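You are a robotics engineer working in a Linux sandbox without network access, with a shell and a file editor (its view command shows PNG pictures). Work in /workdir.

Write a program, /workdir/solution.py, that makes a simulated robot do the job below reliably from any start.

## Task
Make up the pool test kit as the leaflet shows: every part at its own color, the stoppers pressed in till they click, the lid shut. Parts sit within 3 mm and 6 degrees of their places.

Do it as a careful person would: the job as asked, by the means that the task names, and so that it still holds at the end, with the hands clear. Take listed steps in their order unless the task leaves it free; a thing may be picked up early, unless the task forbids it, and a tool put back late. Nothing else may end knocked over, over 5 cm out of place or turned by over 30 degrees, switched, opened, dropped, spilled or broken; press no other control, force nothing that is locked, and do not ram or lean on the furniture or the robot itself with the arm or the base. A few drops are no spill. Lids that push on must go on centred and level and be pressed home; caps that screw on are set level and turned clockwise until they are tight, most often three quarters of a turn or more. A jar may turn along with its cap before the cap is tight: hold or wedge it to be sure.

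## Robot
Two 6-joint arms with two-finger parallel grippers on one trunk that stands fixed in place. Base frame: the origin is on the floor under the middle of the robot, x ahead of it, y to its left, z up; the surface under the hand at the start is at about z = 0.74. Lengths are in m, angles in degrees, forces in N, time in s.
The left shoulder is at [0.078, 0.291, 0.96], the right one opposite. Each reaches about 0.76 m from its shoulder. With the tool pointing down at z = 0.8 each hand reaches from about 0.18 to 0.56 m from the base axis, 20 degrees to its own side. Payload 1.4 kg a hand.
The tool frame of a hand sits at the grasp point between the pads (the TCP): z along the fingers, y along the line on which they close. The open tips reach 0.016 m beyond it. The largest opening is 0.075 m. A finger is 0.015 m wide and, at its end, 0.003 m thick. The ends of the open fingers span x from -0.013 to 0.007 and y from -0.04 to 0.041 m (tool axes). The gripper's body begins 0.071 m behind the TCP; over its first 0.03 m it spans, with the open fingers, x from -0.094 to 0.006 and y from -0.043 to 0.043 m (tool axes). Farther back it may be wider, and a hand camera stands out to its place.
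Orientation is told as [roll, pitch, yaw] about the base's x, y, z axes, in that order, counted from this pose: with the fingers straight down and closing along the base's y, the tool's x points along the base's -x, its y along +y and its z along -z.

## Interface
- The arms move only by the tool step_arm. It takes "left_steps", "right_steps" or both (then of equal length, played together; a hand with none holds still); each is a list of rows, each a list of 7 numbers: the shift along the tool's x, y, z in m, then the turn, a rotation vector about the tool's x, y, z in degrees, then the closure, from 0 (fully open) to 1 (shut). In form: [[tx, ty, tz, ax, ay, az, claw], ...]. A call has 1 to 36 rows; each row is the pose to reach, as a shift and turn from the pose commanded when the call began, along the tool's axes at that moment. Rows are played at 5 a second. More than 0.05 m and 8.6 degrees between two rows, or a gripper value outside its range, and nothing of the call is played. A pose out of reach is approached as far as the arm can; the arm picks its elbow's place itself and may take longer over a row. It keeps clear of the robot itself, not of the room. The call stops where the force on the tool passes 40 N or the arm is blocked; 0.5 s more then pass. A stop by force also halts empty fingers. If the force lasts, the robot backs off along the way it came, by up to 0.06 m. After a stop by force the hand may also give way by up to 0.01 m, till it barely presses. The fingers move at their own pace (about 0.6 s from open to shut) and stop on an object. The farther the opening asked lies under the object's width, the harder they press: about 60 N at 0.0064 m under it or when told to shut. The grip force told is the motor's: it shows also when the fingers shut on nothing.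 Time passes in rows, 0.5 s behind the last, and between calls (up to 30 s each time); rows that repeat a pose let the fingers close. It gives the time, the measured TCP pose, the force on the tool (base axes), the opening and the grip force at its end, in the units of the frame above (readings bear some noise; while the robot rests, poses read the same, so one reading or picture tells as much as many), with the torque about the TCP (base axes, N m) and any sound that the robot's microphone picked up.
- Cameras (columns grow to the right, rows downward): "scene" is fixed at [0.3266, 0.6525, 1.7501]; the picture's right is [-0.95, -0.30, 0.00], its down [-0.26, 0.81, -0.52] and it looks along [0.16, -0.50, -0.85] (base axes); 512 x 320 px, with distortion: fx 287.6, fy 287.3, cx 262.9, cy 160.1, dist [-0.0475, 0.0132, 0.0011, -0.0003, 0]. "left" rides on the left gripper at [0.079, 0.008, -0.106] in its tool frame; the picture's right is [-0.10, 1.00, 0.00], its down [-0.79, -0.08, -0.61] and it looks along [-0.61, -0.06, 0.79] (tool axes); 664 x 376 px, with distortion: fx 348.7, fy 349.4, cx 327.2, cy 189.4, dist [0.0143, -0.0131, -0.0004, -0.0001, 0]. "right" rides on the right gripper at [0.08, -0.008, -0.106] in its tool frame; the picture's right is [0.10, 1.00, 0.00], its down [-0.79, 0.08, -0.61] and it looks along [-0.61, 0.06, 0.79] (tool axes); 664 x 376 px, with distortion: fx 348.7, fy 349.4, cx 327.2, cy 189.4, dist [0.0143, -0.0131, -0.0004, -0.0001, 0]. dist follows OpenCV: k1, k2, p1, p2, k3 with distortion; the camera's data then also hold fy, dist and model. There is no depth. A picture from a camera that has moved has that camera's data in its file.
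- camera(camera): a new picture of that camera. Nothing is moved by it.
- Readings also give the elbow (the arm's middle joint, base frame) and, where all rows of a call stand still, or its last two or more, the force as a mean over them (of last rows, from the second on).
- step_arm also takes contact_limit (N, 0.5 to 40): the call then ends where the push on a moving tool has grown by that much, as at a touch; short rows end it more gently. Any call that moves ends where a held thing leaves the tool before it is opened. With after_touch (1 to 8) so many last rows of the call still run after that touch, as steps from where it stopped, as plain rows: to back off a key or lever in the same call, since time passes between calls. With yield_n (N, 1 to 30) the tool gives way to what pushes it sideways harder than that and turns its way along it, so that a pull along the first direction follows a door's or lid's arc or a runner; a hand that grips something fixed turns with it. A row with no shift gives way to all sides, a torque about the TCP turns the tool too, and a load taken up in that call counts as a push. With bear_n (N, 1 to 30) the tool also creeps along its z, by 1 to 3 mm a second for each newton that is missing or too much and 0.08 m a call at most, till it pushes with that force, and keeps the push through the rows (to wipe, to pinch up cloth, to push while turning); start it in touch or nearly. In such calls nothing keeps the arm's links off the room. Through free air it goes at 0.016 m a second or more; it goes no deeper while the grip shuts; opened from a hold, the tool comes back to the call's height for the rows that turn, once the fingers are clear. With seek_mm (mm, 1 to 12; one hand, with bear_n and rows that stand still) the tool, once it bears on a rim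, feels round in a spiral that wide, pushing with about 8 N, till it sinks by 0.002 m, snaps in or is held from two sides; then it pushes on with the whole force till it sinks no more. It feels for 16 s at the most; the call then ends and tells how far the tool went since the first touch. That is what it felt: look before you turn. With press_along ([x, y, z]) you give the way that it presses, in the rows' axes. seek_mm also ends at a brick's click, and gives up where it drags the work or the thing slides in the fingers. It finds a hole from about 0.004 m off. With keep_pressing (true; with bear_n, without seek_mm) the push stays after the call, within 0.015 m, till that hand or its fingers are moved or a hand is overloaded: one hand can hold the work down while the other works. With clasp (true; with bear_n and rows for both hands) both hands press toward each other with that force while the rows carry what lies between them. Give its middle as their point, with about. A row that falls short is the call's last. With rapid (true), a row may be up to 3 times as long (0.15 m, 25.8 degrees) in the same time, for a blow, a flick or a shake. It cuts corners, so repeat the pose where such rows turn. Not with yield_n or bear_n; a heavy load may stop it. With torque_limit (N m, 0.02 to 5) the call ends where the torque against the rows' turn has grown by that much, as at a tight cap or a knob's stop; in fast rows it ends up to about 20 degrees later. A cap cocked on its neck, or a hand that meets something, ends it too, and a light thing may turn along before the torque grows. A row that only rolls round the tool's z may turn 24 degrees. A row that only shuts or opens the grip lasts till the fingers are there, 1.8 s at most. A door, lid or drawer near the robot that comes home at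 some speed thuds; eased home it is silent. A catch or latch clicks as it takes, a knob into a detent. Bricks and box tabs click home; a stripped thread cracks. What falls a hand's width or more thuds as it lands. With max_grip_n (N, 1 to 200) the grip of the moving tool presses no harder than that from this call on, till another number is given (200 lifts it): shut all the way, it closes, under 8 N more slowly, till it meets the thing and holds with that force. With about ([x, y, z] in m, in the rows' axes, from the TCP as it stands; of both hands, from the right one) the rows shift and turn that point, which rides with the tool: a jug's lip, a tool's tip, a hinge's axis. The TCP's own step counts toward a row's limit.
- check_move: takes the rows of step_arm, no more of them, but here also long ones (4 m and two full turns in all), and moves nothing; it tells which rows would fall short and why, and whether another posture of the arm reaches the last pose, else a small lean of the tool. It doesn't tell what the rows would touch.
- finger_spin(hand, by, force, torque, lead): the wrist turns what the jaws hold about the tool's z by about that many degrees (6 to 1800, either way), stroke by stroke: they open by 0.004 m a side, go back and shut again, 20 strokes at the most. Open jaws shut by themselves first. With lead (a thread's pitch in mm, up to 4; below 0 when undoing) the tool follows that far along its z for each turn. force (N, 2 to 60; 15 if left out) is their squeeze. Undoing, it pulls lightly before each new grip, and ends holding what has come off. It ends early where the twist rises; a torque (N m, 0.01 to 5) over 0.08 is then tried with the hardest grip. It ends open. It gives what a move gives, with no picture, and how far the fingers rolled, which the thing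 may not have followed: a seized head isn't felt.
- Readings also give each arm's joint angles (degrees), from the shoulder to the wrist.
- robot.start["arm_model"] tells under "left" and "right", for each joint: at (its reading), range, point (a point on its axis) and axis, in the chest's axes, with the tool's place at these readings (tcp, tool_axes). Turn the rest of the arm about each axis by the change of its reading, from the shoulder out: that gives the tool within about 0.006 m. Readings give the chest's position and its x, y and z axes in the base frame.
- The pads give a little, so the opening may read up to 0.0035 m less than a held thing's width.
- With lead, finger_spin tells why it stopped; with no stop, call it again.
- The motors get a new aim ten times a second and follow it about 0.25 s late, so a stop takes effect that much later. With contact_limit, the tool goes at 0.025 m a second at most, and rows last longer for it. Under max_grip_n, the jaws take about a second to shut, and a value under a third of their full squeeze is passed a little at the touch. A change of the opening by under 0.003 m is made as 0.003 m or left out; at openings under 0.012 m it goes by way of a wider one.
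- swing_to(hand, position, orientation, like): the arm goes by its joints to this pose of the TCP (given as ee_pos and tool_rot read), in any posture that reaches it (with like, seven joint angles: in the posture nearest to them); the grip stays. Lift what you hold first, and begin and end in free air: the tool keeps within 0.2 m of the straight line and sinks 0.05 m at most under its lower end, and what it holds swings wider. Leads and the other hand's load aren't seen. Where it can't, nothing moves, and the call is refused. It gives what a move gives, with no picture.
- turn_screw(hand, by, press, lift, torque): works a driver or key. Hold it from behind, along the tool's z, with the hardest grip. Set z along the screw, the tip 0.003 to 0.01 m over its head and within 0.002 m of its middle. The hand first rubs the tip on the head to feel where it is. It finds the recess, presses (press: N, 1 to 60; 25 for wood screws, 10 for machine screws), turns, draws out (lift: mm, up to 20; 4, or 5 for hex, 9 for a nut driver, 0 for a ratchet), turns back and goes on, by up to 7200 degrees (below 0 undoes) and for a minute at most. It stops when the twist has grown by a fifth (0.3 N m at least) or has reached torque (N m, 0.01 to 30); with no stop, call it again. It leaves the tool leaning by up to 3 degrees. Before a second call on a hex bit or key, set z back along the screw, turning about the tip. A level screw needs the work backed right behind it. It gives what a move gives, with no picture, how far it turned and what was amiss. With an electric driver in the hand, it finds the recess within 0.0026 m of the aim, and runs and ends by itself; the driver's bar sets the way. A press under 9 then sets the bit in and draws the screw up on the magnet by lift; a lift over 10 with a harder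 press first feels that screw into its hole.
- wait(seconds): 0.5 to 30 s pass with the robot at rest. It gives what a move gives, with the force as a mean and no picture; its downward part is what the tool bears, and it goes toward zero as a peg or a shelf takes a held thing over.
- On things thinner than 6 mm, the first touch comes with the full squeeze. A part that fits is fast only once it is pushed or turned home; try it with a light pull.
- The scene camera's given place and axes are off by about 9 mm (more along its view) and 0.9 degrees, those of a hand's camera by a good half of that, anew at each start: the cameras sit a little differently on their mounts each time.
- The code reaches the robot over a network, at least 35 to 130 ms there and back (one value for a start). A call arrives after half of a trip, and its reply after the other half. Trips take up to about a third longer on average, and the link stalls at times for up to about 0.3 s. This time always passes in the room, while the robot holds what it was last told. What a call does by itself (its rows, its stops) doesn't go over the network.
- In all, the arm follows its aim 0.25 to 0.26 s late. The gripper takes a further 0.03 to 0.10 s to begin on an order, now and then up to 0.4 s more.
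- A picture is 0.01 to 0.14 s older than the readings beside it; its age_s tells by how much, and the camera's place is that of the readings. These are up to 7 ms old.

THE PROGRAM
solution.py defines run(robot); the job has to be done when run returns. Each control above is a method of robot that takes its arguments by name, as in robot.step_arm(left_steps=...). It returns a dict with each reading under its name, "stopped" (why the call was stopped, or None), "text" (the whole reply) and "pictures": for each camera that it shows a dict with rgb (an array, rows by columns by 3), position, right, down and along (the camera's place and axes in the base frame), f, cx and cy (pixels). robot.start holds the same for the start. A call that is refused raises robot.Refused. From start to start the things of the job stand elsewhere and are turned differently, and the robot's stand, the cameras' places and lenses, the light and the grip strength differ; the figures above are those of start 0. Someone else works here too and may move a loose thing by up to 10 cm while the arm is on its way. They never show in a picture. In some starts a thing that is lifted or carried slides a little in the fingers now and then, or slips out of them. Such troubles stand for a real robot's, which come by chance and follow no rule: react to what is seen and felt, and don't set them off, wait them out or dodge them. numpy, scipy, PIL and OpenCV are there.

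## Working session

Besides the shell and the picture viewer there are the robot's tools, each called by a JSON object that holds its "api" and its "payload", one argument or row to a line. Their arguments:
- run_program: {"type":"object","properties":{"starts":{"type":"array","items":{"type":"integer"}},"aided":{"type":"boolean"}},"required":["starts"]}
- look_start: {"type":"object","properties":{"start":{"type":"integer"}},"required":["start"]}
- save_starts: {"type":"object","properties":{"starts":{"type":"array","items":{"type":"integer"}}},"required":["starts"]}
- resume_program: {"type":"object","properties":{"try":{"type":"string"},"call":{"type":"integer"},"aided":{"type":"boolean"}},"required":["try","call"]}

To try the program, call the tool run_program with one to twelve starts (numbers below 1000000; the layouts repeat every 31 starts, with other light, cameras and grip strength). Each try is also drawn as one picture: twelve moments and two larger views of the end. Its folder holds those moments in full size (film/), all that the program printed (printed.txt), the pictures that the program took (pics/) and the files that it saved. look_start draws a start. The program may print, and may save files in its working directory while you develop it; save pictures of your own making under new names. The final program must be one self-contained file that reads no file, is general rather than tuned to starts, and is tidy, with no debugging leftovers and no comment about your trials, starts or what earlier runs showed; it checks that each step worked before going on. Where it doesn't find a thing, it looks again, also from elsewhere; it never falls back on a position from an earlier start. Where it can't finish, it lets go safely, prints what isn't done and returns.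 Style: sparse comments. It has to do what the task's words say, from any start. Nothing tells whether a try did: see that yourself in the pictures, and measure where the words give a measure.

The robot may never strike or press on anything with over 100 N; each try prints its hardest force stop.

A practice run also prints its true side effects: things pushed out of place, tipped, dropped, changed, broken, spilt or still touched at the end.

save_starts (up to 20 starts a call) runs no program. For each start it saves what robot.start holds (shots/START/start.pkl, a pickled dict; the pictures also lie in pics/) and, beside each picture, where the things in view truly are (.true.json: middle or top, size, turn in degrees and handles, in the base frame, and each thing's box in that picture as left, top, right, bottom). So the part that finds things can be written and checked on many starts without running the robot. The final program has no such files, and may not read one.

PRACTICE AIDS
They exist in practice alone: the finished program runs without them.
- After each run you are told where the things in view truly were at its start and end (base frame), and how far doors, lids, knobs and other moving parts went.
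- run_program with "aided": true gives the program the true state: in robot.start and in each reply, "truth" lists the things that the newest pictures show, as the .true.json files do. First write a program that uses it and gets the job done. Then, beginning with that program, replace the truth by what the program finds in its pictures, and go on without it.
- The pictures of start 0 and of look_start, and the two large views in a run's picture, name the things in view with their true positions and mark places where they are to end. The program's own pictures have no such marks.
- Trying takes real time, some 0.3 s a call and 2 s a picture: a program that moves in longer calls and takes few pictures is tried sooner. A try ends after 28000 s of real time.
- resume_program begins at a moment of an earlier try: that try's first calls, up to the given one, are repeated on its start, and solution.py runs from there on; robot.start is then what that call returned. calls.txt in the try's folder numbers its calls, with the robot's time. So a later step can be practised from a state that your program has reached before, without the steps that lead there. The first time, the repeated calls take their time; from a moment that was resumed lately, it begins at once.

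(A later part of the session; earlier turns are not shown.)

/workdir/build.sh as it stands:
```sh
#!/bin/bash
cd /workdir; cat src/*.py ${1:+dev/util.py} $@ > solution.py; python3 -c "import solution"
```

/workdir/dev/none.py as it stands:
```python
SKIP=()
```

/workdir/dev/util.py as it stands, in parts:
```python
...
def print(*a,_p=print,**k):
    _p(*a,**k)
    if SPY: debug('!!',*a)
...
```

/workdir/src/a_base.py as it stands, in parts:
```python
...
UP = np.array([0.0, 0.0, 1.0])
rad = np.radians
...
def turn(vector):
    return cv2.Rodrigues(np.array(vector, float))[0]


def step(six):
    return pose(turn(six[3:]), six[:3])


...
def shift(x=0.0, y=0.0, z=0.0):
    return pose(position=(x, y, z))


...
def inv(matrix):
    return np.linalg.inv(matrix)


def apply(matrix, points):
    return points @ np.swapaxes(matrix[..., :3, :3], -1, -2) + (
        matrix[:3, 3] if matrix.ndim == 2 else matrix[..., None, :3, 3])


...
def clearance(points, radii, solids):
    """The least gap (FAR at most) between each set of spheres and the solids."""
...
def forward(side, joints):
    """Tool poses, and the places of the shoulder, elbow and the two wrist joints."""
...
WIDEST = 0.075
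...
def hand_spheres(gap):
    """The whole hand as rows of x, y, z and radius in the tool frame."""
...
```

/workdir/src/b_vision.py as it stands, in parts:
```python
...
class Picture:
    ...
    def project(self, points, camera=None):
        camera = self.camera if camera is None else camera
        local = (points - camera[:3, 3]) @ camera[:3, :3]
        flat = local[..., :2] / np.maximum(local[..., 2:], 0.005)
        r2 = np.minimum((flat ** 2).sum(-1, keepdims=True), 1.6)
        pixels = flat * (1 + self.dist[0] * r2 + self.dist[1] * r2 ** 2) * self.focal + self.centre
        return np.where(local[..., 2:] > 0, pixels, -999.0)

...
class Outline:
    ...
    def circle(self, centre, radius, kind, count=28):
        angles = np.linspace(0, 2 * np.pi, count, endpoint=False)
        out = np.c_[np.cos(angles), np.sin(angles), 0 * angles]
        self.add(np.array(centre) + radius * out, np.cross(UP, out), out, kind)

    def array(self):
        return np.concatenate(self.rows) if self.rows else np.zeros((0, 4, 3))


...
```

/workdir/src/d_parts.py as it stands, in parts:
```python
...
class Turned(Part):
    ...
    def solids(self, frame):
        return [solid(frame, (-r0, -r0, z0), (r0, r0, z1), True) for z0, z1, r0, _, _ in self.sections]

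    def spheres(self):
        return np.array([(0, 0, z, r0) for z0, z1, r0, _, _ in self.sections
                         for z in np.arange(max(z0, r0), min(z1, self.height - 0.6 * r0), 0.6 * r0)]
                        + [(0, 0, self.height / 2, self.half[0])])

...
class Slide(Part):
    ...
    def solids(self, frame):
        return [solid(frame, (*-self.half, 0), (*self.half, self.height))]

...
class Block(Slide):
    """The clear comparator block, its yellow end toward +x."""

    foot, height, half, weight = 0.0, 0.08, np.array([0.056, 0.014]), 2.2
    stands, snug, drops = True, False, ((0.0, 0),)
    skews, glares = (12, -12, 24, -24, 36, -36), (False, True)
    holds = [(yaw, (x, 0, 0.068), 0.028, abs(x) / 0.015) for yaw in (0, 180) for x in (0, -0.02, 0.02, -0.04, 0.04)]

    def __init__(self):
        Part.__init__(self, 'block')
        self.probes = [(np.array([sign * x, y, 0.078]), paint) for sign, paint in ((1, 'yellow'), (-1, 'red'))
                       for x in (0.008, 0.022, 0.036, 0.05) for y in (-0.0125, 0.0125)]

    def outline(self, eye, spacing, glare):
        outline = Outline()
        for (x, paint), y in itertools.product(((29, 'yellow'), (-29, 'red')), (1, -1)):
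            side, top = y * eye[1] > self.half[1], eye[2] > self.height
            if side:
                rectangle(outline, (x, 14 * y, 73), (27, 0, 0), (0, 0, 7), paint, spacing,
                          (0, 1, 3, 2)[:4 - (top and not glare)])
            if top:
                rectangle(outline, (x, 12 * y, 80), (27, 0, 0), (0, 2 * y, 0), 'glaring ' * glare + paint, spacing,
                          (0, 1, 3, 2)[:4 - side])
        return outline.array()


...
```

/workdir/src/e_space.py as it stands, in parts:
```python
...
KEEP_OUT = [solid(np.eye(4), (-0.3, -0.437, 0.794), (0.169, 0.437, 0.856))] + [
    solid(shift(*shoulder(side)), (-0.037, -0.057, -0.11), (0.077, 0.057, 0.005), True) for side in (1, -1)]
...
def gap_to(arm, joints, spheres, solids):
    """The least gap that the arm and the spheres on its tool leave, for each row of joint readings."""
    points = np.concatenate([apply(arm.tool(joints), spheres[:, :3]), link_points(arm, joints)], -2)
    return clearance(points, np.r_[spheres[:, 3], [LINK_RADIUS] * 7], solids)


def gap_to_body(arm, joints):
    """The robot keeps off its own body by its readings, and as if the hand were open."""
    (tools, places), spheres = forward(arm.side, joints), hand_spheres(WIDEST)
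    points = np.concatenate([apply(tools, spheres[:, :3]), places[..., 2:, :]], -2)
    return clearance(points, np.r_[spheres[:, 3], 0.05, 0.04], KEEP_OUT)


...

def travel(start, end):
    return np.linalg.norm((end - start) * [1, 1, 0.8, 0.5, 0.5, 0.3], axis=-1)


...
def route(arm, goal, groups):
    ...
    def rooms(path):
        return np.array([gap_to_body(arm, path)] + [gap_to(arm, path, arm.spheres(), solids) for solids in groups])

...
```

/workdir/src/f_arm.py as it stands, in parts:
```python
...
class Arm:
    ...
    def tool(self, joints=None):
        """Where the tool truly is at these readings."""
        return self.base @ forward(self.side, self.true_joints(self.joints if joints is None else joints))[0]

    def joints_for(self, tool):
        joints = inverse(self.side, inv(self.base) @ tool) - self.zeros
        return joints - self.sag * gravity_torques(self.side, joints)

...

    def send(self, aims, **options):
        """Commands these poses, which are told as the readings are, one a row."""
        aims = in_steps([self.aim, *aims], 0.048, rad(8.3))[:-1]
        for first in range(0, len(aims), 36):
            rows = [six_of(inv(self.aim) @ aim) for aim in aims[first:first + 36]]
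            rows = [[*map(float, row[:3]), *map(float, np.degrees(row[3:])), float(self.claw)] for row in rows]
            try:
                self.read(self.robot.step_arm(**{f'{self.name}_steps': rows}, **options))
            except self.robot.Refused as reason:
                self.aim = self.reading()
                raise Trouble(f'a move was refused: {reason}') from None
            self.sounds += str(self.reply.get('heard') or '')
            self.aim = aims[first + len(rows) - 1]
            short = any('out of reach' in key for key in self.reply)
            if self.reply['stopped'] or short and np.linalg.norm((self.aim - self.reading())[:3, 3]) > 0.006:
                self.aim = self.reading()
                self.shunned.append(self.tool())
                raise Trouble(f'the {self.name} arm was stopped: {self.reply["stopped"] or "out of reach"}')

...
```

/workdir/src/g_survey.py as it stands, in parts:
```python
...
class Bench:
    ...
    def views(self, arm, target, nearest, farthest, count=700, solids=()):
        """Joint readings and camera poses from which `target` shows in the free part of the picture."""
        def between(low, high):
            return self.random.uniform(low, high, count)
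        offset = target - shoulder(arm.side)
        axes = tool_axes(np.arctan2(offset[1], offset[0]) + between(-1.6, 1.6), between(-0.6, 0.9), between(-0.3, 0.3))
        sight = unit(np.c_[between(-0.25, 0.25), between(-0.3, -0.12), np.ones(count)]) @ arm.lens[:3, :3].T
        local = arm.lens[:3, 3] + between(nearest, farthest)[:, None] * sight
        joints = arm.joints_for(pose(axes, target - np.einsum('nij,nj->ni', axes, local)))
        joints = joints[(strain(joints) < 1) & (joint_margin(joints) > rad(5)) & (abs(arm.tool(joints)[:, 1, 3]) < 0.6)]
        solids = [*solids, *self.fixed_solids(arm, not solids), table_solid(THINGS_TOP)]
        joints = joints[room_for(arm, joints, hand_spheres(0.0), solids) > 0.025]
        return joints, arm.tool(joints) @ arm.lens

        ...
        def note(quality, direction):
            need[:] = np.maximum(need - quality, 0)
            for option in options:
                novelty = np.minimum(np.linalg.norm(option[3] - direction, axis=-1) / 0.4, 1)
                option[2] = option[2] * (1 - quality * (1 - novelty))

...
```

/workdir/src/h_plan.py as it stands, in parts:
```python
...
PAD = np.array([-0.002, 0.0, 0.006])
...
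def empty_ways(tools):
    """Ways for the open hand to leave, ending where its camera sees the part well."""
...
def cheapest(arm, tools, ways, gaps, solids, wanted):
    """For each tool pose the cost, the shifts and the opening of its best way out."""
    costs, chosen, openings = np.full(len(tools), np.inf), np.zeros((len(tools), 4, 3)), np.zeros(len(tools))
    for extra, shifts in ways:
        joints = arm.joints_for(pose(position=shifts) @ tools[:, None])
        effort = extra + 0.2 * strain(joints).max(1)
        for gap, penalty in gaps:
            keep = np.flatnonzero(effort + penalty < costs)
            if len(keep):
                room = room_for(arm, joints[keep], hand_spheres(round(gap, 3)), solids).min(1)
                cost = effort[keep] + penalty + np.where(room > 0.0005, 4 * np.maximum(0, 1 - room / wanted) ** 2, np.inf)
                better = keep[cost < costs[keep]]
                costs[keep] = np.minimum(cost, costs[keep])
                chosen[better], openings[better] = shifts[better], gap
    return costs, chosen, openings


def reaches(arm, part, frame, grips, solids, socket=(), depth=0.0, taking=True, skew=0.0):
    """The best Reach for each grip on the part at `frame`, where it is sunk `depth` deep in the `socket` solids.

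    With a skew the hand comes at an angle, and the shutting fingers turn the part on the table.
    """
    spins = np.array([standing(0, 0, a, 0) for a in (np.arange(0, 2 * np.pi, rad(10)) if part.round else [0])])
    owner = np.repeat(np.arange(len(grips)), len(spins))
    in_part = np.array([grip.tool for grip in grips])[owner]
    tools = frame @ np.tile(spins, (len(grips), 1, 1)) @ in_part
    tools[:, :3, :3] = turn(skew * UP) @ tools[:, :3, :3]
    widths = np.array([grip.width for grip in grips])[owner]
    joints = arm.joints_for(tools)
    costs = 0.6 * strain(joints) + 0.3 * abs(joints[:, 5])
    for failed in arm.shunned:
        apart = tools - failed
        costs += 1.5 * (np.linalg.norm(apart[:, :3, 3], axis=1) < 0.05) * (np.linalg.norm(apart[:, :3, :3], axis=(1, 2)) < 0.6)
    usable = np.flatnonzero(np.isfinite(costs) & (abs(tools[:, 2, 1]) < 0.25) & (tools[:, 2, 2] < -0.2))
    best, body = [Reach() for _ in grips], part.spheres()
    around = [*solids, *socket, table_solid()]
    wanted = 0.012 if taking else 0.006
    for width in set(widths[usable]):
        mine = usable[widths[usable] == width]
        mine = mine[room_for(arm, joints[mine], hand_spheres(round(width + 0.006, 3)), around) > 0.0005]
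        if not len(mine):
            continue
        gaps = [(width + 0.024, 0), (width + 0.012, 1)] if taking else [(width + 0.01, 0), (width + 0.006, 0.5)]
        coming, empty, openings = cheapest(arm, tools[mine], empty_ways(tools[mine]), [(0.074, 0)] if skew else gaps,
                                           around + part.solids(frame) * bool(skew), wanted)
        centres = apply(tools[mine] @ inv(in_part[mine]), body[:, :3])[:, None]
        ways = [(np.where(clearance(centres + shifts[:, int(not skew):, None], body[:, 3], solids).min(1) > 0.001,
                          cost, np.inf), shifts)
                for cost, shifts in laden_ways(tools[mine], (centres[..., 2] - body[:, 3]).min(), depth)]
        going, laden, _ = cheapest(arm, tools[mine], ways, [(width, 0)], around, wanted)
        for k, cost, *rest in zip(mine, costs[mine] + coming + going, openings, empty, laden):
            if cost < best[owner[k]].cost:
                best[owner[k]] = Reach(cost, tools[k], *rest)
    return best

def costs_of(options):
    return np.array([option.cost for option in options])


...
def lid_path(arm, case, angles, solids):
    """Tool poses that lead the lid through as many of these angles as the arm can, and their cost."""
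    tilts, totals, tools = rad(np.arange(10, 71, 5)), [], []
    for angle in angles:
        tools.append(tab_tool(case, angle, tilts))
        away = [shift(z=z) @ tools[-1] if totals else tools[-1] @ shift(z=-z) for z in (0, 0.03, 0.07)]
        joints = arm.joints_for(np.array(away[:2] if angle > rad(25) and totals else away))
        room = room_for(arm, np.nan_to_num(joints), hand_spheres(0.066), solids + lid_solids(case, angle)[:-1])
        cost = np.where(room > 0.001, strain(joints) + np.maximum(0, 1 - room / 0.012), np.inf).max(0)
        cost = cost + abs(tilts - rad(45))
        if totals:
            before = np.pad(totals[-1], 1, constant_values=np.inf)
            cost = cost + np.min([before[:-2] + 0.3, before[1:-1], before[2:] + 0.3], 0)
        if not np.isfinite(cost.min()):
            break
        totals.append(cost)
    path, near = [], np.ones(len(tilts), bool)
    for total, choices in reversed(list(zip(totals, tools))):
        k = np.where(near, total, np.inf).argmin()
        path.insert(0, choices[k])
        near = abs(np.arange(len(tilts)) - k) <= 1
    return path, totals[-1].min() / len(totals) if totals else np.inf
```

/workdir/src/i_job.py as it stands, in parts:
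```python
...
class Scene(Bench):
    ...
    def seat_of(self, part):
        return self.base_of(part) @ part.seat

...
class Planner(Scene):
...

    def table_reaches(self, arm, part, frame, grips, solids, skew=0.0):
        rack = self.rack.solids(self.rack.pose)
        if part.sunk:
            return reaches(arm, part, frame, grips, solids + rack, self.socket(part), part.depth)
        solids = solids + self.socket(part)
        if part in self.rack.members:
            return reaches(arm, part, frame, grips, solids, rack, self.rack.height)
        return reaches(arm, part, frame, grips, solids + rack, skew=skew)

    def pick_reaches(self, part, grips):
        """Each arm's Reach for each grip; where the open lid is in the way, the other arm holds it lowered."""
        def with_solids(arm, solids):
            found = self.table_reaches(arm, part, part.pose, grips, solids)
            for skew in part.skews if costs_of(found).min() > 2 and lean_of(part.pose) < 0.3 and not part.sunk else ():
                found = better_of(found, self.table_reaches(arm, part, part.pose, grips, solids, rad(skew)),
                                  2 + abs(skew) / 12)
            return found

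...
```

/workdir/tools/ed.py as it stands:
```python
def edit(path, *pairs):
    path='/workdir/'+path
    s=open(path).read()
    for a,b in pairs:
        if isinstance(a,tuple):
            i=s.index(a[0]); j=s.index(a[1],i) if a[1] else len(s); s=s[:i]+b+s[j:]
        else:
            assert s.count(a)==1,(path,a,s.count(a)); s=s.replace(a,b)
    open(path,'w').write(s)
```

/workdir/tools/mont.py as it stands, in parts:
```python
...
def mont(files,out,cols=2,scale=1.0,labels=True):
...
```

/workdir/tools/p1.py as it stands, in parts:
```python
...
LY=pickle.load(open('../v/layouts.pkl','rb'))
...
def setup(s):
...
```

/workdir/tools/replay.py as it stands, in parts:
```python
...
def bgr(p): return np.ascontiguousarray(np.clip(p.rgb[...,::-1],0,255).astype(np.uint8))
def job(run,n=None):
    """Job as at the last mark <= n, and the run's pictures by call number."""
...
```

{"api": "run_program", "payload": {
  "starts": [0],
  "aided": true
}}

```text
start 0: the program ran to its end; ended at 6 s after 45 calls; force stops 0; side effects: none; picture: runs/030_start0/film.png
truly, at the start (base frame, m): green reagent bottle middle [0.336, 0.347, 0.782], turned 141.0 degrees; red reagent bottle middle [0.437, 0.454, 0.782], turned -66.0 degrees; purple reagent bottle middle [0.326, 0.143, 0.782], turned 30.0 degrees; yellow reagent bottle middle [0.492, 0.375, 0.782], turned 167.0 degrees; black reagent bottle middle [0.593, 0.447, 0.782], turned -20.0 degrees; blue reagent bottle middle [0.448, 0.316, 0.782], turned 129.0 degrees; pink reagent bottle middle [0.429, 0.523, 0.782], turned 13.0 degrees; orange reagent bottle middle [0.607, 0.551, 0.782], turned -2.0 degrees; large brown reagent bottle middle [0.438, -0.341, 0.788], turned 107.0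 degrees; large white reagent bottle middle [0.675, -0.304, 0.788], turned -121.0 degrees; twin comparator block middle [0.691, -0.116, 0.78], turned -106.0 degrees; red color slide middle [0.505, -0.119, 0.79], turned -114.0 degrees; yellow color slide middle [0.526, -0.074, 0.79], turned -114.0 degrees; sample tube middle [0.343, -0.269, 0.778], turned 119.0 degrees; stirrer middle [0.486, -0.166, 0.792], turned -114.0 degrees; red stopper middle [0.389, -0.051, 0.751], turned 92.0 degrees
truly, at the end (base frame, m): green reagent bottle middle [0.336, 0.347, 0.782], turned 141.0 degrees; red reagent bottle middle [0.437, 0.454, 0.782], turned -66.0 degrees; purple reagent bottle middle [0.326, 0.143, 0.782], turned 30.0 degrees; yellow reagent bottle middle [0.492, 0.375, 0.782], turned 167.0 degrees; black reagent bottle middle [0.593, 0.447, 0.782], turned -20.0 degrees; blue reagent bottle middle [0.448, 0.316, 0.782], turned 129.0 degrees; pink reagent bottle middle [0.429, 0.523, 0.782], turned 13.0 degrees; orange reagent bottle middle [0.607, 0.551, 0.782], turned -2.0 degrees; large brown reagent bottle middle [0.438, -0.341, 0.788], turned 107.0 degrees; large white reagent bottle middle [0.675, -0.304, 0.788], turned -121.0 degrees; twin comparator block middle [0.691, -0.116, 0.78], turned -106.0 degrees; red color slide middle [0.505, -0.119, 0.79], turned -114.0 degrees; yellow color slide middle [0.526, -0.074, 0.79], turned -114.0 degrees; sample tube middle [0.343, -0.269, 0.778], turned 119.0 degrees; stirrer middle [0.486, -0.166, 0.792], turned -114.0 degrees; red stopper middle [0.389, -0.051, 0.751], turned 92.0 degrees
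0.075 0.075 [0.014, 0.008, 0.042, 0.024, 0.042, 0.048, 0.014, 0.043, 0.017, 0.032, 0.012, 0.032, 0.034, 0.052]
0.035 0.035 [0.0, 0.0, 0.022, 0.005, 0.03, 0.029, 0.0, 0.024, 0.017, 0.016, 0.0, 0.032, 0.016, 0.031]
0.0 0.0 [0.0, 0.0, 0.022, 0.0, 0.03, 0.029, 0.0, 0.005, 0.017, 0.0, 0.0, 0.032, 0.0, 0.031]
```

```bash
cd /workdir/tools && cat > e.py <<'EOF'
from ed import edit
edit('src/e_space.py',
(("def gap_to_body(","def travel("),'''def gap_to_body(arm, joints, hand):
    """The robot keeps off its own body by its readings."""
    tools, places = forward(arm.side, joints)
    points = np.concatenate([apply(tools, hand[:, :3]), places[..., 2:, :]], -2)
    return clearance(points, np.r_[hand[:, 3], 0.05, 0.04], KEEP_OUT)


def room_for(arm, joints, opening, solids):
    hand = hand_spheres(round(opening, 3))
    return np.minimum(gap_to(arm, joints, hand, solids), gap_to_body(arm, joints, hand))


'''),
("gap_to_body(arm, path)]","gap_to_body(arm, path, arm.hand())]"))
edit('src/f_arm.py',
(("    def spheres(self):","    def send("),'''    def hand(self):
        return hand_spheres(round(max(self.gap, (1 - self.claw) * WIDEST), 3))

    def spheres(self):
        return np.r_[self.hand(), self.load]

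'''))
edit('src/g_survey.py',("room_for(arm, joints, hand_spheres(0.0), solids)","room_for(arm, joints, 0.0, solids)"))
edit('src/h_plan.py',
("room_for(arm, joints[keep], hand_spheres(round(gap, 3)), solids)","room_for(arm, joints[keep], gap, solids)"),
("hand_spheres(round(width + 0.006, 3)), around)","width + 0.006, around)"),
("hand_spheres(0.066), solids +","0.066, solids +"),
("taking=True, skew=0.0):","taking=True, skew=(0, 0, 0)):"),
("With a skew the hand comes at an angle, and the shutting fingers turn the part on the table.","With a skew, a turn in the part's axes, the hand comes at an angle and the shutting fingers turn the part."),
("turn(skew * UP) @ tools","turn(frame[:3, :3] @ rad(skew)) @ tools"),
("abs(tools[:, 2, 1]) < 0.25","abs(tools[:, 2, 1]) < 0.3"),
("    wanted = 0.012 if taking else 0.006\n","    wanted, askew = 0.012 if taking else 0.006, any(skew)\n"),
(("        coming, empty, openings","        centres ="),'''        if askew:
            gaps = [(0.074, 0), (width + 0.026, 0.3), (width + 0.016, 0.6)]
        coming, empty, openings = cheapest(arm, tools[mine], empty_ways(tools[mine]), gaps,
                                           around + part.solids(frame) * askew, wanted)
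'''),
("int(not skew)","int(not askew)"))
edit('src/i_job.py',
("solids, skew=0.0):","solids, skew=(0, 0, 0)):"),
("solids, rad(skew)),\n                                  2 + abs(skew) / 12)","solids, skew),\n                                  2 + abs(skew[0]) / 4 + abs(skew[2]) / 12)"))
edit('src/d_parts.py',
("    skews, glares = (12, -12, 24, -24, 36, -36), (False, True)\n","    skews, glares = [(0, 0, yaw) for yaw in (12, -12, 24, -24, 36, -36)] + [(14, 0, 0), (-14, 0, 0)], (False, True)\n"),
("holds = [(yaw, (x, 0, 0.068), 0.028, abs(x) / 0.015) for yaw in (0, 180) for x in (0, -0.02, 0.02, -0.04, 0.04)]",
 "holds = [(yaw, (x, 0, z), 0.028, abs(x) / 0.015 + cost) for yaw in (0, 180) for x in (0, -0.02, 0.02, -0.04, 0.04)\n             for z, cost in ((0.068, 0), (0.076, 3))]"))
EOF
python3 e.py && cd .. && ./build.sh dev/none.py && cd tools && cat > t1.py <<'EOF'
from p1 import *
j=setup(13);p=j.parts['block']
for n,q in j.parts.items():
    if q is p: break
    j.rack.members.pop(q,None);q.placed=True;j.note(q,j.seat_of(q))
for dx in (0.01,0.005,0,-.005,-.01):
    j.note(p,shift(dx)@LY[13][1]['block']);G=j.grips[p];t=time.time();o=j.pick_reaches(p,G);c=costs_of(o)+np.tile(costs_of(G),2);k=c.argmin();r=o[k]
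    if np.isfinite(c[k]):
        a=j.arms[k//len(G)]
        print(dx,a.name,c[k],np.isfinite(c).sum(),r.opening,'hold',apply(G[k%len(G)].tool,PAD)*1e3,'z',r.tool[:3,2],'y',r.tool[:3,1],'body',gap_to_body(a,a.joints_for(r.tool),hand_spheres(round(r.opening,3)))*1e3,round(time.time()-t,1))
    else: print(dx,'none')
EOF
python3 t1.py
```

```text
0.01 left 5.359883555746351 113 0.04 hold [-40.   0.  68.] z [-0.08 -0.49 -0.87] y [ 0.99 -0.16  0.  ] body 4.77087335884337 2.9
0.005 left 8.247672067912573 158 0.044 hold [ 0.  0. 68.] z [-0.29 -0.46 -0.84] y [ 0.96 -0.15 -0.24] body 3.7165418478750576 8.0
0 left 10.7263012481044 74 0.044 hold [-20.   0.  68.] z [-0.29 -0.46 -0.84] y [ 0.96 -0.15 -0.24] body 1.874028167416989 4.9
-0.005 none
-0.01 none
```

```bash
cd /workdir/tools && cat > e.py <<'EOF'
from ed import edit
edit('src/d_parts.py',
("holds = [(yaw, (x, 0, z), 0.028, abs(x) / 0.015 + cost) for yaw in (0, 180) for x in (0, -0.02, 0.02, -0.04, 0.04)\n             for z, cost in ((0.068, 0), (0.076, 3))]",
"holds = [(yaw, (x, 0, 0.068), 0.028, abs(x) / 0.015) for yaw in (0, 180) for x in (0, -0.02, 0.02, -0.04, 0.04)]"))
EOF
python3 e.py && cd .. && ./build.sh dev/none.py
```

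```text
(no output)
```

{"api": "run_program", "payload": {
  "starts": [3,9,13],
  "aided": true
}}

```text
start 3: the program ran to its end; ended at 1512 s after 782 calls; force stops 0; side effects: none; picture: runs/031_start3/film.png
truly, at the start (base frame, m): green reagent bottle middle [0.256, 0.367, 0.782], turned -45.0 degrees; red reagent bottle middle [0.453, 0.33, 0.782], turned -100.0 degrees; purple reagent bottle middle [0.187, -0.06, 0.782], turned 56.0 degrees; yellow reagent bottle middle [0.557, 0.08, 0.782], turned -54.0 degrees; black reagent bottle middle [0.381, 0.314, 0.782], turned 24.0 degrees; pink reagent bottle middle [0.411, 0.231, 0.782], turned 59.0 degrees; orange reagent bottle middle [0.206, 0.056, 0.782], turned 1.0 degrees; large brown reagent bottle middle [0.569, -0.369, 0.788], turned -126.0 degrees; large white reagent bottle middle [0.484, -0.182, 0.788], turned -164.0 degrees; twin comparator block middle [0.194, -0.269, 0.78], turned -82.0 degrees; red color slide middle [0.346, -0.246, 0.79], turned -75.0 degrees; yellow color slide middle [0.333, -0.197, 0.79], turned -75.0 degrees; sample tube middle [0.552, -0.107, 0.778], turned 101.0 degrees; stirrer middle [0.36, -0.294, 0.792], turned -75.0 degrees; red stopper middle [0.251, -0.206, 0.751], turned -42.0 degrees; yellow stopper middle [0.214, -0.116, 0.751], turned 161.0 degrees
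truly, at the end (base frame, m): green reagent bottle middle [0.341, 0.096, 0.786], turned 167.0 degrees; red reagent bottle middle [0.395, 0.143, 0.786], turned -158.0 degrees; purple reagent bottle middle [0.343, 0.004, 0.786], turned 149.0 degrees; yellow reagent bottle middle [0.395, 0.004, 0.786], turned -42.0 degrees; black reagent bottle middle [0.395, 0.05, 0.786], turned -4.0 degrees; blue reagent bottle middle [0.342, 0.051, 0.786], turned -160.0 degrees; pink reagent bottle middle [0.343, 0.143, 0.786], turned -18.0 degrees; orange reagent bottle middle [0.394, 0.098, 0.786], turned -156.0 degrees; large brown reagent bottle middle [0.391, -0.042, 0.792], turned -63.0 degrees; large white reagent bottle middle [0.392, -0.091, 0.792], turned 158.0 degrees; twin comparator block middle [0.288, 0.025, 0.784], turned -90.0 degrees; red color slide middle [0.288, 0.039, 0.796], turned -90.0 degrees; yellow color slide middle [0.288, 0.011, 0.796], turned -90.0 degrees; sample tube middle [0.341, -0.04, 0.782], turned 124.0 degrees; stirrer middle [0.34, -0.091, 0.79], turned -41.0 degrees; red stopper middle [0.288, 0.065, 0.827], turned -29.0 degrees
truly, parts that move: test kit lid turns from 0 (shut) to 110 (open) degrees: 110 at the start, 24.8 to 110 on the way, 110 at the end
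purple: it was not where it had been.
blue: it was not between the fingers.
yellow stopper: it was not between the fingers.
The kit is made up and its lid is shut.

start 9: the program ran to its end; ended at 862 s after 463 calls; force stops 0; side effects: none; picture: runs/031_start9/film.png
truly, at the start (base frame, m): green reagent bottle middle [0.214, 0.326, 0.782], turned -123.0 degrees; red reagent bottle middle [0.275, 0.227, 0.782], turned 0.0 degrees; purple reagent bottle middle [0.337, 0.309, 0.782], turned 72.0 degrees; yellow reagent bottle middle [0.396, 0.244, 0.782], turned 40.0 degrees; black reagent bottle middle [0.403, 0.181, 0.782], turned -5.0 degrees; blue reagent bottle middle [0.393, 0.339, 0.782], turned 117.0 degrees; pink reagent bottle middle [0.531, 0.092, 0.782], turned 79.0 degrees; orange reagent bottle middle [0.449, 0.234, 0.782], turned -72.0 degrees; large brown reagent bottle middle [0.524, -0.236, 0.788], turned -49.0 degrees; large white reagent bottle middle [0.524, -0.314, 0.788], turned -32.0 degrees; twin comparator block middle [0.357, -0.472, 0.78], turned -56.0 degrees; red color slide middle [0.427, -0.322, 0.79], turned -98.0 degrees; yellow color slide middle [0.434, -0.273, 0.79], turned -98.0 degrees; stirrer middle [0.422, -0.372, 0.792], turned -98.0 degrees; red stopper middle [0.291, -0.337, 0.751], turned 7.0 degrees; yellow stopper middle [0.312, -0.225, 0.751], turned -169.0 degrees
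truly, at the end (base frame, m): red reagent bottle middle [0.394, 0.093, 0.786], turned -20.0 degrees; purple reagent bottle middle [0.342, -0.044, 0.786], turned 41.0 degrees; yellow reagent bottle middle [0.394, -0.045, 0.786], turned -1.0 degrees; blue reagent bottle middle [0.342, 0.0, 0.786], turned 35.0 degrees; large brown reagent bottle middle [0.392, -0.091, 0.792], turned 10.0 degrees; large white reagent bottle middle [0.392, -0.142, 0.792], turned 17.0 degrees; twin comparator block middle [0.357, -0.472, 0.78], turned -56.0 degrees; red color slide middle [0.426, -0.322, 0.79], turned -98.0 degrees; yellow color slide middle [0.434, -0.272, 0.79], turned -98.0 degrees; sample tube middle [0.34, -0.09, 0.782], turned 161.0 degrees; stirrer middle [0.34, -0.14, 0.79], turned -61.0 degrees; red stopper middle [0.291, -0.337, 0.751], turned 7.0 degrees; yellow stopper middle [0.312, -0.225, 0.751], turned -169.0 degrees; teal stopper middle [0.173, -0.371, 0.751], turned 88.0 degrees; slide stand middle [0.428, -0.322, 0.753], turned -98.0 degrees; sand shield middle [0.32, -0.57, 0.754], turned -90.0 degrees
stirrer: it was not where it had been.
tube: it was not between the fingers.
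Stopped: no grip brings the teal stopper to its place. Not done: teal stopper, block, yellow slide, red slide, yellow stopper, red stopper, the lid.

start 13: the program ran to its end; ended at 1285 s after 720 calls; force stops 0; side effects: none; picture: runs/031_start13/film.png
truly, at the start (base frame, m): green reagent bottle middle [0.403, 0.194, 0.782], turned -156.0 degrees; red reagent bottle middle [0.34, 0.168, 0.782], turned -16.0 degrees; purple reagent bottle middle [0.196, 0.175, 0.782], turned 0.0 degrees; yellow reagent bottle middle [0.445, 0.249, 0.782], turned 0.0 degrees; black reagent bottle middle [0.21, 0.039, 0.782], turned -165.0 degrees; blue reagent bottle middle [0.547, 0.231, 0.782], turned 139.0 degrees; pink reagent bottle middle [0.192, 0.103, 0.782], turned -79.0 degrees; orange reagent bottle middle [0.228, 0.263, 0.782], turned -128.0 degrees; large brown reagent bottle middle [0.575, -0.254, 0.788], turned 6.0 degrees; large white reagent bottle middle [0.609, -0.356, 0.788], turned -47.0 degrees; twin comparator block middle [0.194, -0.114, 0.78], turned -99.0 degrees; red color slide middle [0.398, -0.318, 0.79], turned -92.0 degrees; yellow color slide middle [0.4, -0.268, 0.79], turned -92.0 degrees; sample tube middle [0.423, -0.517, 0.778], turned 158.0 degrees; stirrer middle [0.398, -0.368, 0.792], turned -92.0 degrees; red stopper middle [0.324, -0.425, 0.751], turned -109.0 degrees
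truly, at the end (base frame, m): green reagent bottle middle [0.343, 0.047, 0.786], turned 134.0 degrees; red reagent bottle middle [0.395, 0.092, 0.786], turned -36.0 degrees; purple reagent bottle middle [0.342, -0.045, 0.786], turned -110.0 degrees; yellow reagent bottle middle [0.394, -0.046, 0.786], turned -10.0 degrees; black reagent bottle middle [0.395, 0.0, 0.786], turned -116.0 degrees; blue reagent bottle middle [0.343, 0.0, 0.786], turned 98.0 degrees; pink reagent bottle middle [0.343, 0.094, 0.786], turned -169.0 degrees; orange reagent bottle middle [0.394, 0.046, 0.786], turned 122.0 degrees; large brown reagent bottle middle [0.393, -0.09, 0.792], turned 55.0 degrees; large white reagent bottle middle [0.392, -0.142, 0.792], turned -7.0 degrees; twin comparator block middle [0.288, -0.026, 0.784], turned -90.0 degrees; red color slide middle [0.288, -0.012, 0.796], turned -90.0 degrees; yellow color slide middle [0.288, -0.041, 0.796], turned -90.0 degrees; sample tube middle [0.341, -0.091, 0.782], turned -133.0 degrees; stirrer middle [0.34, -0.142, 0.79], turned -50.0 degrees; red stopper middle [0.288, 0.014, 0.827], turned -9.0 degrees
truly, parts that move: test kit lid turns from 0 (shut) to 110 (open) degrees: 110 at the start, 110 to 110 on the way, 110 at the end
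black: it was not where it had been.
orange: it was not between the fingers.
purple: it was not where it had been.
pink: it was not where it had been.
yellow stopper: it was not between the fingers.
The kit is made up and its lid is shut.
```

```bash
cd /workdir; for r in 031_start3 031_start9 031_start13; do echo == $r; grep -E -B4 -A5 '!!' runs/$r/debug.txt | cut -c1-190 | head -64; done
```

```text
== 031_start3
[289 115s]  done 0.632 [(40, np.int64(63))] [-0.27 -0.69  0.05 12.66  2.19 -0.  ] true [0.391, -0.042, 0.792] tilt 0 z [0.744, 0.84]
[289 116s]  plan 1.662 entry 0.427 own 1.0 station 0 1
[289 116s] purple right tilt 0.0 0.026 lid False open 0.05
[292 117s]  seen 0.258 16 [ 1.71  0.81 -0.11  0.2   0.11 -0.03]
[292 117s] !! purple: it was not where it had been.
[292 117s] survey 5 0.205 0.179
[308 121s]  candidates purple ['0.86 0.186,-0.057 0', '0.10 0.123,-0.091 2', '0.09 0.239,-0.043 2']
[308 123s]  plan 1.506 entry 0.272 own 1.0 station 0 1
[308 123s] purple right tilt 0.0 0.026 lid False open 0.05
[312 123s]  seen 0.258 17 [ 0.26 -0.17 -0.11  0.07  0.04  0.01]
--
[333 129s]  plan 1.11 entry 0.153 own 0.667 station 0 1
[333 129s] blue left tilt 5.0 0.026 lid False open 0.05
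[337 129s]  seen 0.764 68 [ 0.34 -0.02  0.95  1.01  0.73 -0.  ]
[340 130s]  seen 0.0 0 [ 0.  0.  0. -0.  0.  0.]
[340 130s] !! blue: it was not between the fingers.
[341 130s] survey 6 0.233 0.163
[360 134s]  candidates blue ['0.83 0.200,0.201 0', '0.09 0.179,0.249 2', '0.07 0.169,0.269 2']
[360 139s]  plan 1.077 entry 0.12 own 0.667 station 0 1
[360 139s] blue left tilt 5.0 0.026 lid False open 0.05
[364 139s]  seen 0.811 73 [-0.89  0.55  0.98  1.53  0.28  0.04]
--
[669 230s]  plan 2.341 entry 0.201 own 1.8 station 0 1
[669 230s] yellow stopper right tilt 0.0 0.024 lid False open 0.048
[673 231s]  seen 1.0 19 [ 2.81  1.24 -0.28  0.02  0.07  0.04]
[676 231s]  seen 0.0 0 [ 0.  0.  0. -0. -0. -0.]
[676 231s] !! yellow stopper: it was not between the fingers.
[677 231s] survey 6 0.048 0.0
[696 233s]  candidates yellow stopper ['0.75 0.216,-0.112 0', '0.44 0.211,-0.126 2']
[696 236s]  plan 2.374 entry 0.234 own 1.8 station 0 1
[696 236s] yellow stopper right tilt 0.0 0.024 lid False open 0.048
[700 236s]  seen 1.0 19 [-0.27  0.68 -0.26  0.02  0.03 -0.01]
--
[772 249s]  tab 0.05 21
[774 249s]  led 0.05 [-0.53 -0.86 -1.27] [-0.8  1.3 -0.6] {}
[776 249s]  released thud
[781 249s]  tab 0.0 0.931 67 [ 0.9  -1.12 -2.3   2.65 -0.12  0.83] true [0.34, -0.091, 0.79] tilt 0 z [0.744, 0.836]
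[781 249s] !! The kit is made up and its lid is shut.
== 031_start9
[359 126s]  done 0.838 [(54, np.int64(63))] [-0.15  0.03  0.94 -3.4  -0.11  0.  ] true [0.342, 0.092, 0.786] tilt 0 z [0.744, 0.829]
[359 127s]  plan 0.028 entry 0.015 own 0.0 station 0 1
[359 127s] stirrer right tilt 15.0 0.014 lid False open 0.038
[363 128s]  seen 0.432 32 [ 0.91 -1.04 -0.25  3.2   4.13 -0.01]
[363 128s] !! stirrer: it was not where it had been.
[363 128s] survey 5 0.02 0.0
[378 131s]  candidates rack ['0.68 0.419,-0.327 0', '0.24 0.394,-0.330 0']
[378 133s]  plan 0.023 entry 0.01 own 0.0 station 0 1
[378 133s] stirrer right tilt 15.0 0.014 lid False open 0.038
[381 133s]  seen 0.432 32 [ 0.93 -1.17 -0.22  3.96  3.71 -0.02]
--
[409 139s]  plan 0.622 entry 0.483 own 0.0 station 0 1
[409 139s] tube left tilt 15.0 0.025 lid False open 0.049
[413 139s]  seen 0.383 23 [ 0.21 -0.31  0.26  0.11  0.13 -0.  ]
[417 139s]  seen 0.0 0 [ 0.  0.  0. -0. -0.  0.]
[417 139s] !! tube: it was not between the fingers.
[418 140s] survey 6 0.244 0.171
[437 144s]  candidates tube ['0.90 0.195,-0.145 0', '0.20 0.124,-0.321 2', '0.18 0.238,-0.155 2']
[437 147s]  plan 0.556 entry 0.417 own 0.0 station 0 1
[437 147s] tube left tilt 15.0 0.025 lid False open 0.049
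[441 147s]  seen 0.385 25 [0.26 0.03 0.26 0.06 0.2  0.01]
--
[457 148s]  down [-0.81  0.5   0.11] [ 1.7 -3.1  3.6]
[462 148s]  case left 0.971 34 [ 1.13  0.28 -0.13 -2.58  0.23  5.18]
[462 148s]  done 0.756 [(59, np.int64(77))] [ 0.13  0.27  0.21 -0.65  6.66 -0.  ] true [0.34, -0.09, 0.782] tilt 0 z [0.744, 0.82]
[462 149s]  plan inf entry inf own 4.333 station 0 1
[462 149s] !! Stopped: no grip brings the teal stopper to its place. Not done: teal stopper, block, yellow slide, red slide, yellow stopper, red stopper, the lid.
== 031_start13
[119 74s]  done 0.609 [(39, np.int64(64))] [-0.53 -0.34  1.61  4.83 -4.69  0.  ] true [0.394, -0.046, 0.786] tilt 0 z [0.744, 0.829]
[119 80s]  plan 1.357 entry 0.298 own 0.333 station 0 1
[119 80s] black left tilt 10.0 0.026 lid False open 0.05
[122 80s]  seen 0.181 17 [ 4.16 -1.68 -0.38  0.15  0.1  -0.18]
[122 80s] !! black: it was not where it had been.
[122 80s] survey 5 0.189 0.189
[138 84s]  candidates black ['0.75 0.208,0.040 0', '0.29 0.247,-0.021 2', '0.26 0.281,0.041 2']
[138 89s]  plan 1.357 entry 0.298 own 0.333 station 0 1
[138 89s] black left tilt 10.0 0.026 lid False open 0.05
[142 89s]  seen 0.277 26 [ 2.62 -1.01 -0.27  0.25  0.06 -0.16]
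--
[163 93s]  plan 1.281 entry 0.199 own 0.333 station 0 1
[163 93s] orange left tilt 10.0 0.026 lid False open 0.05
[166 93s]  seen 0.864 89 [ 1.13 -1.52 -0.24  0.13  0.2  -0.01]
[169 93s]  seen 0.03 3 [-0.43  1.   -0.01 -0.09 -0.04  0.01]
[169 93s] !! orange: it was not between the fingers.
[170 94s] survey 6 0.102 0.041
[189 99s]  candidates orange ['0.85 0.226,0.264 0', '0.11 0.289,0.300 2', '0.09 0.162,0.234 2']
[189 102s]  plan 1.281 entry 0.199 own 0.333 station 0 1
[189 102s] orange left tilt 10.0 0.026 lid False open 0.05
[193 103s]  seen 0.845 87 [ 1.46 -1.37 -0.41  0.26 -0.03 -0.15]
--
[287 119s]  done 0.8 [(53, np.int64(65))] [  0.71  -0.76   2.08   2.3  -10.48  -0.03] true [0.392, -0.09, 0.792] tilt 0 z [0.744, 0.84]
[287 121s]  plan 1.492 entry 0.178 own 1.0 station 0 1
[287 121s] purple left tilt 0.0 0.026 lid False open 0.05
[291 121s]  seen 0.293 24 [ 0.74 -1.17 -0.19  0.66 -0.08  0.08]
[291 121s] !! purple: it was not where it had been.
[291 122s] survey 6 0.2 0.156
[310 125s]  candidates purple ['0.83 0.196,0.173 0', '0.28 0.127,0.214 0', '0.08 0.146,0.226 2']
[310 127s]  plan 1.164 entry 0.197 own 0.667 station 0 1
[310 127s] purple left tilt 5.0 0.026 lid False open 0.05
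[314 127s]  seen 0.338 26 [-1.16  0.96 -0.19  0.2  -0.13 -0.  ]
--
[383 141s]  done 0.776 [(49, np.int64(62))] [ 0.06  0.54  1.04 -3.42  4.66 -0.  ] true [0.342, 0.047, 0.786] tilt 0 z [0.744, 0.829]
[383 144s]  plan 1.557 entry 0.252 own 1.0 station 0 1
[383 144s] pink left tilt 0.0 0.026 lid False open 0.05
[386 144s]  seen 0.291 23 [ 1.92 -1.23  0.18 -0.16  0.14 -0.  ]
[386 144s] !! pink: it was not where it had been.
[386 144s] survey 5 0.22 0.171
[402 149s]  candidates pink ['0.87 0.190,0.104 0', '0.26 0.126,0.145 0', '0.14 0.129,0.142 2']
[402 151s]  plan 1.552 entry 0.248 own 1.0 station 0 1
[402 151s] pink left tilt 0.0 0.026 lid False open 0.05
[406 152s]  seen 0.278 22 [ 1.42 -1.    0.14  0.17  0.05 -0.  ]
--
[605 185s]  plan 5.766 entry 1.778 own 3.133 station 0 1
[605 185s] yellow stopper right tilt 20.0 0.024 lid False open 0.048
[609 185s]  seen 1.0 12 [-0.27  0.04 -0.    0.04 -0.01 -0.  ]
[612 185s]  seen 0.0 0 [ 0.  0.  0. -0.  0.  0.]
[612 185s] !! yellow stopper: it was not between the fingers.
[613 185s] survey 6 0.356 0.156
[633 188s]  candidates yellow stopper ['0.93 0.183,-0.243 0', '0.37 0.185,-0.257 2']
[633 189s]  plan 6.106 entry 2.117 own 3.133 station 0 1
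[633 189s] yellow stopper right tilt 20.0 0.024 lid False open 0.048
[636 189s]  seen 1.0 12 [ 0.62  0.77 -0.    0.16 -0.03  0.  ]
--
[710 199s]  tab 0.05 21
[712 199s]  led 0.05 [ 0.05  0.64 -0.8 ] [-1.4  1.3 -0.3] {}
[714 199s]  released thud
[719 200s]  tab 0.0 0.889 64 [ 0.29 -1.85 -2.26 -1.79  1.7  -5.27] true [0.34, -0.142, 0.79] tilt 0 z [0.744, 0.836]
[719 200s] !! The kit is made up and its lid is shut.
```

View /workdir/runs/031_start3/film.png

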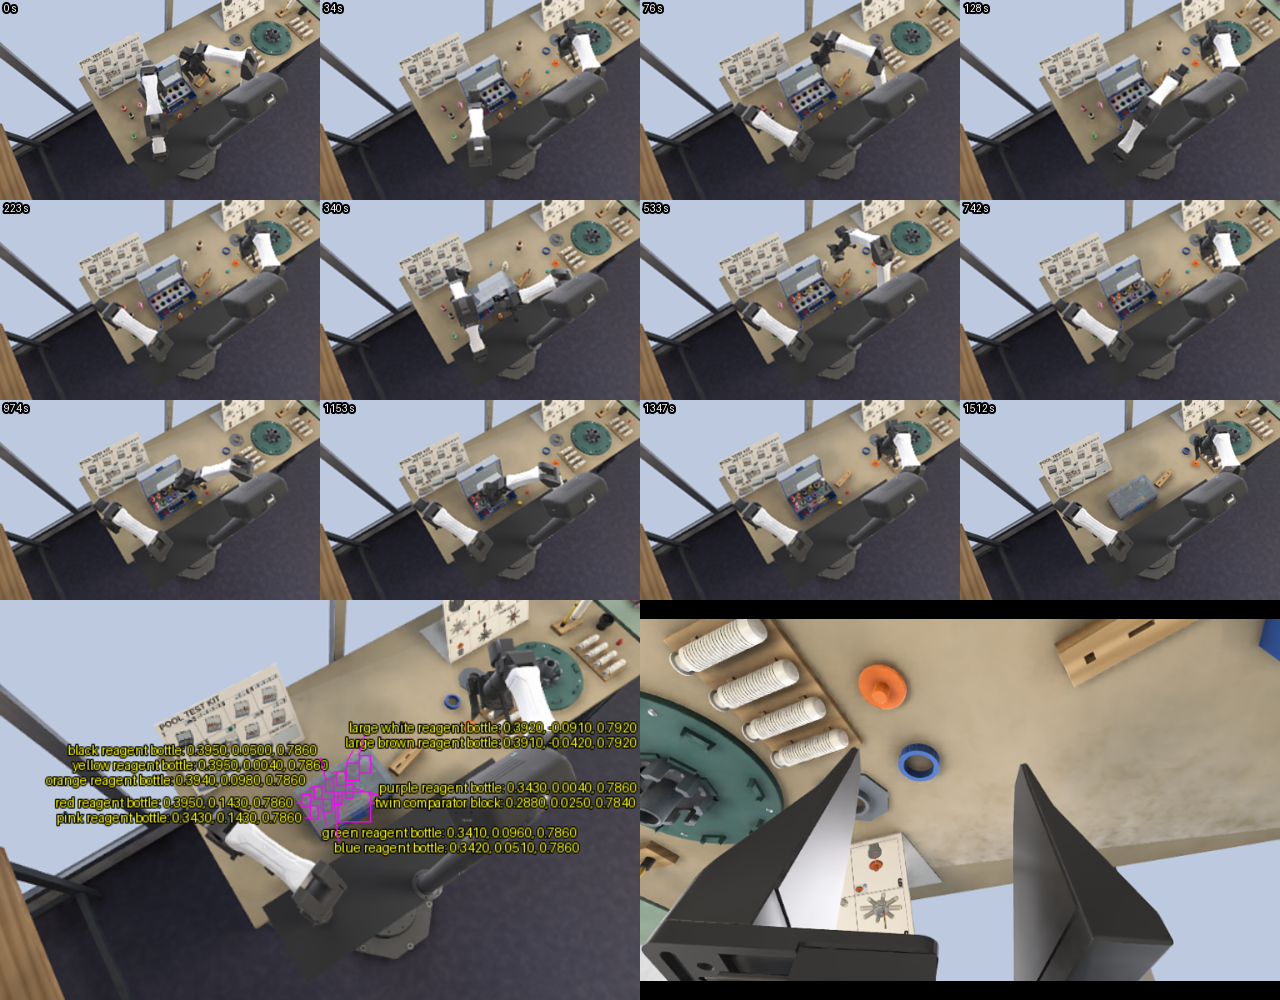

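```bash
cd /workdir/tools && cat mont.py | head -20; rm -f ../v/m.png; python3 -c "
from mont import mont
import cv2,glob
fs=['031_start3/d0292_see','031_start3/d0340_see','031_start13/d0122_see','031_start13/d0166_see','031_start9/d0363_see','031_start9/d0413_see']
ims=[cv2.resize(cv2.imread('../runs/'+f+'.jpg'),(664,376)) for f in fs]
import numpy as np
cv2.imwrite('../v/m.png',np.vstack([np.hstack(ims[i:i+2]) for i in (0,2,4)]))"
```

```text
import sys,cv2,numpy as np
def mont(files,out,cols=2,scale=1.0,labels=True):
    ims=[]
    for f in files:
        im=cv2.imread(f) if isinstance(f,str) else f
        im=cv2.resize(im,None,fx=scale,fy=scale,interpolation=cv2.INTER_CUBIC if scale>1 else cv2.INTER_AREA)
        if labels and isinstance(f,str): cv2.putText(im,f[-34:],(3,12),0,0.4,(0,255,255),1)
        ims.append(im)
    h=max(i.shape[0] for i in ims);w=max(i.shape[1] for i in ims)
    rows=(len(ims)+cols-1)//cols
    M=np.zeros((rows*h,cols*w,3),np.uint8)
    for k,i in enumerate(ims):
        M[k//cols*h:k//cols*h+i.shape[0],k%cols*w:k%cols*w+i.shape[1]]=i
    cv2.imwrite(out,M)
if __name__=='__main__':
    mont(sys.argv[4:],sys.argv[1],int(sys.argv[2]),float(sys.argv[3]))
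```

View /workdir/v/m.png

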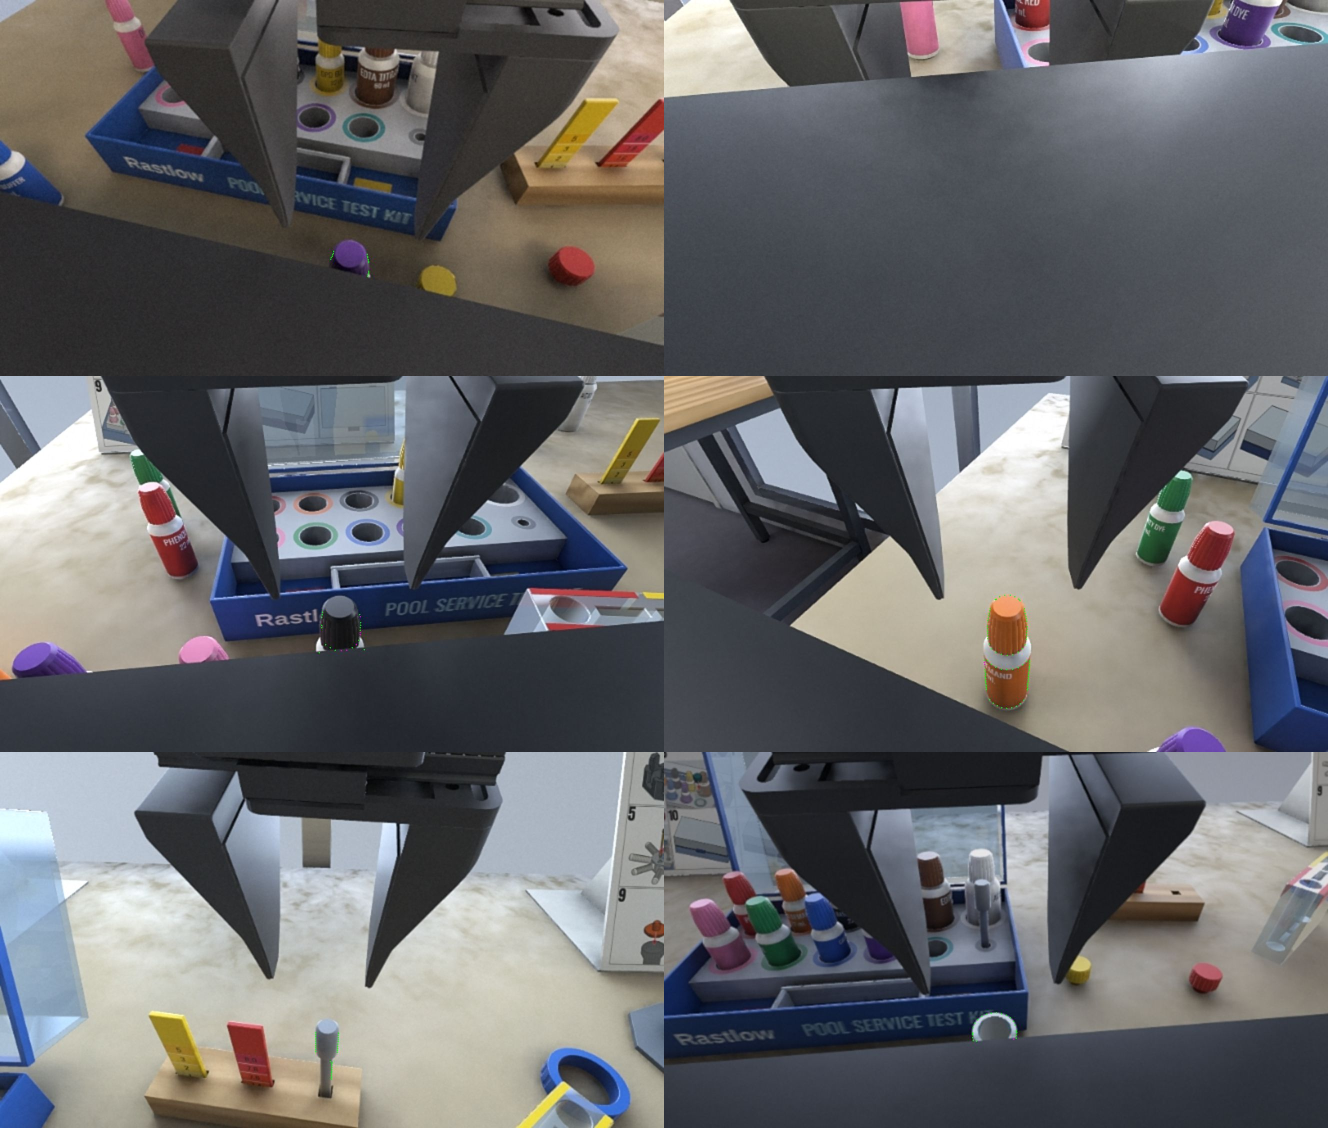

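```bash
cd /workdir/tools && rm -f ../v/m.png && cat > t1.py <<'EOF'
from replay import *
ims=[]
for run,ns in(('031_start3',(292,340,676)),('031_start13',(122,166,169)),('031_start9',(413,417))):
    j,pics,L=job(run,ns[0])
    for n in ns:
        p=pics[n];im=bgr(p)
        for (x,z),c in(((.155,.845),(0,0,255)),((.167,.855),(0,255,0)),((.175,.84),(255,255,0))):
            P=np.array([(x,y,z) for y in np.arange(-.43,.431,.004)]);P=P[apply(inv(p.camera),P)[:,2]>.01]
            for u in p.project(P):
                if abs(u).max()<2000: cv2.circle(im,tuple(u.round().astype(int)),1,c,-1)
        print(run,n,p.eye*1e3//1);ims.append(im[::-1,::-1].copy())
mont(ims,'../v/m.png',2,1)
EOF
python3 t1.py
```

```text
031_start3 292 [107. -73. 980.]
031_start3 340 [108. 204. 882.]
031_start3 676 [ 138. -127.  877.]
031_start13 122 [ 96.  50. 955.]
031_start13 166 [123. 218. 955.]
031_start13 169 [137. 224. 873.]
031_start9 413 [  67. -140.  976.]
031_start9 417 [  90. -142.  894.]
```

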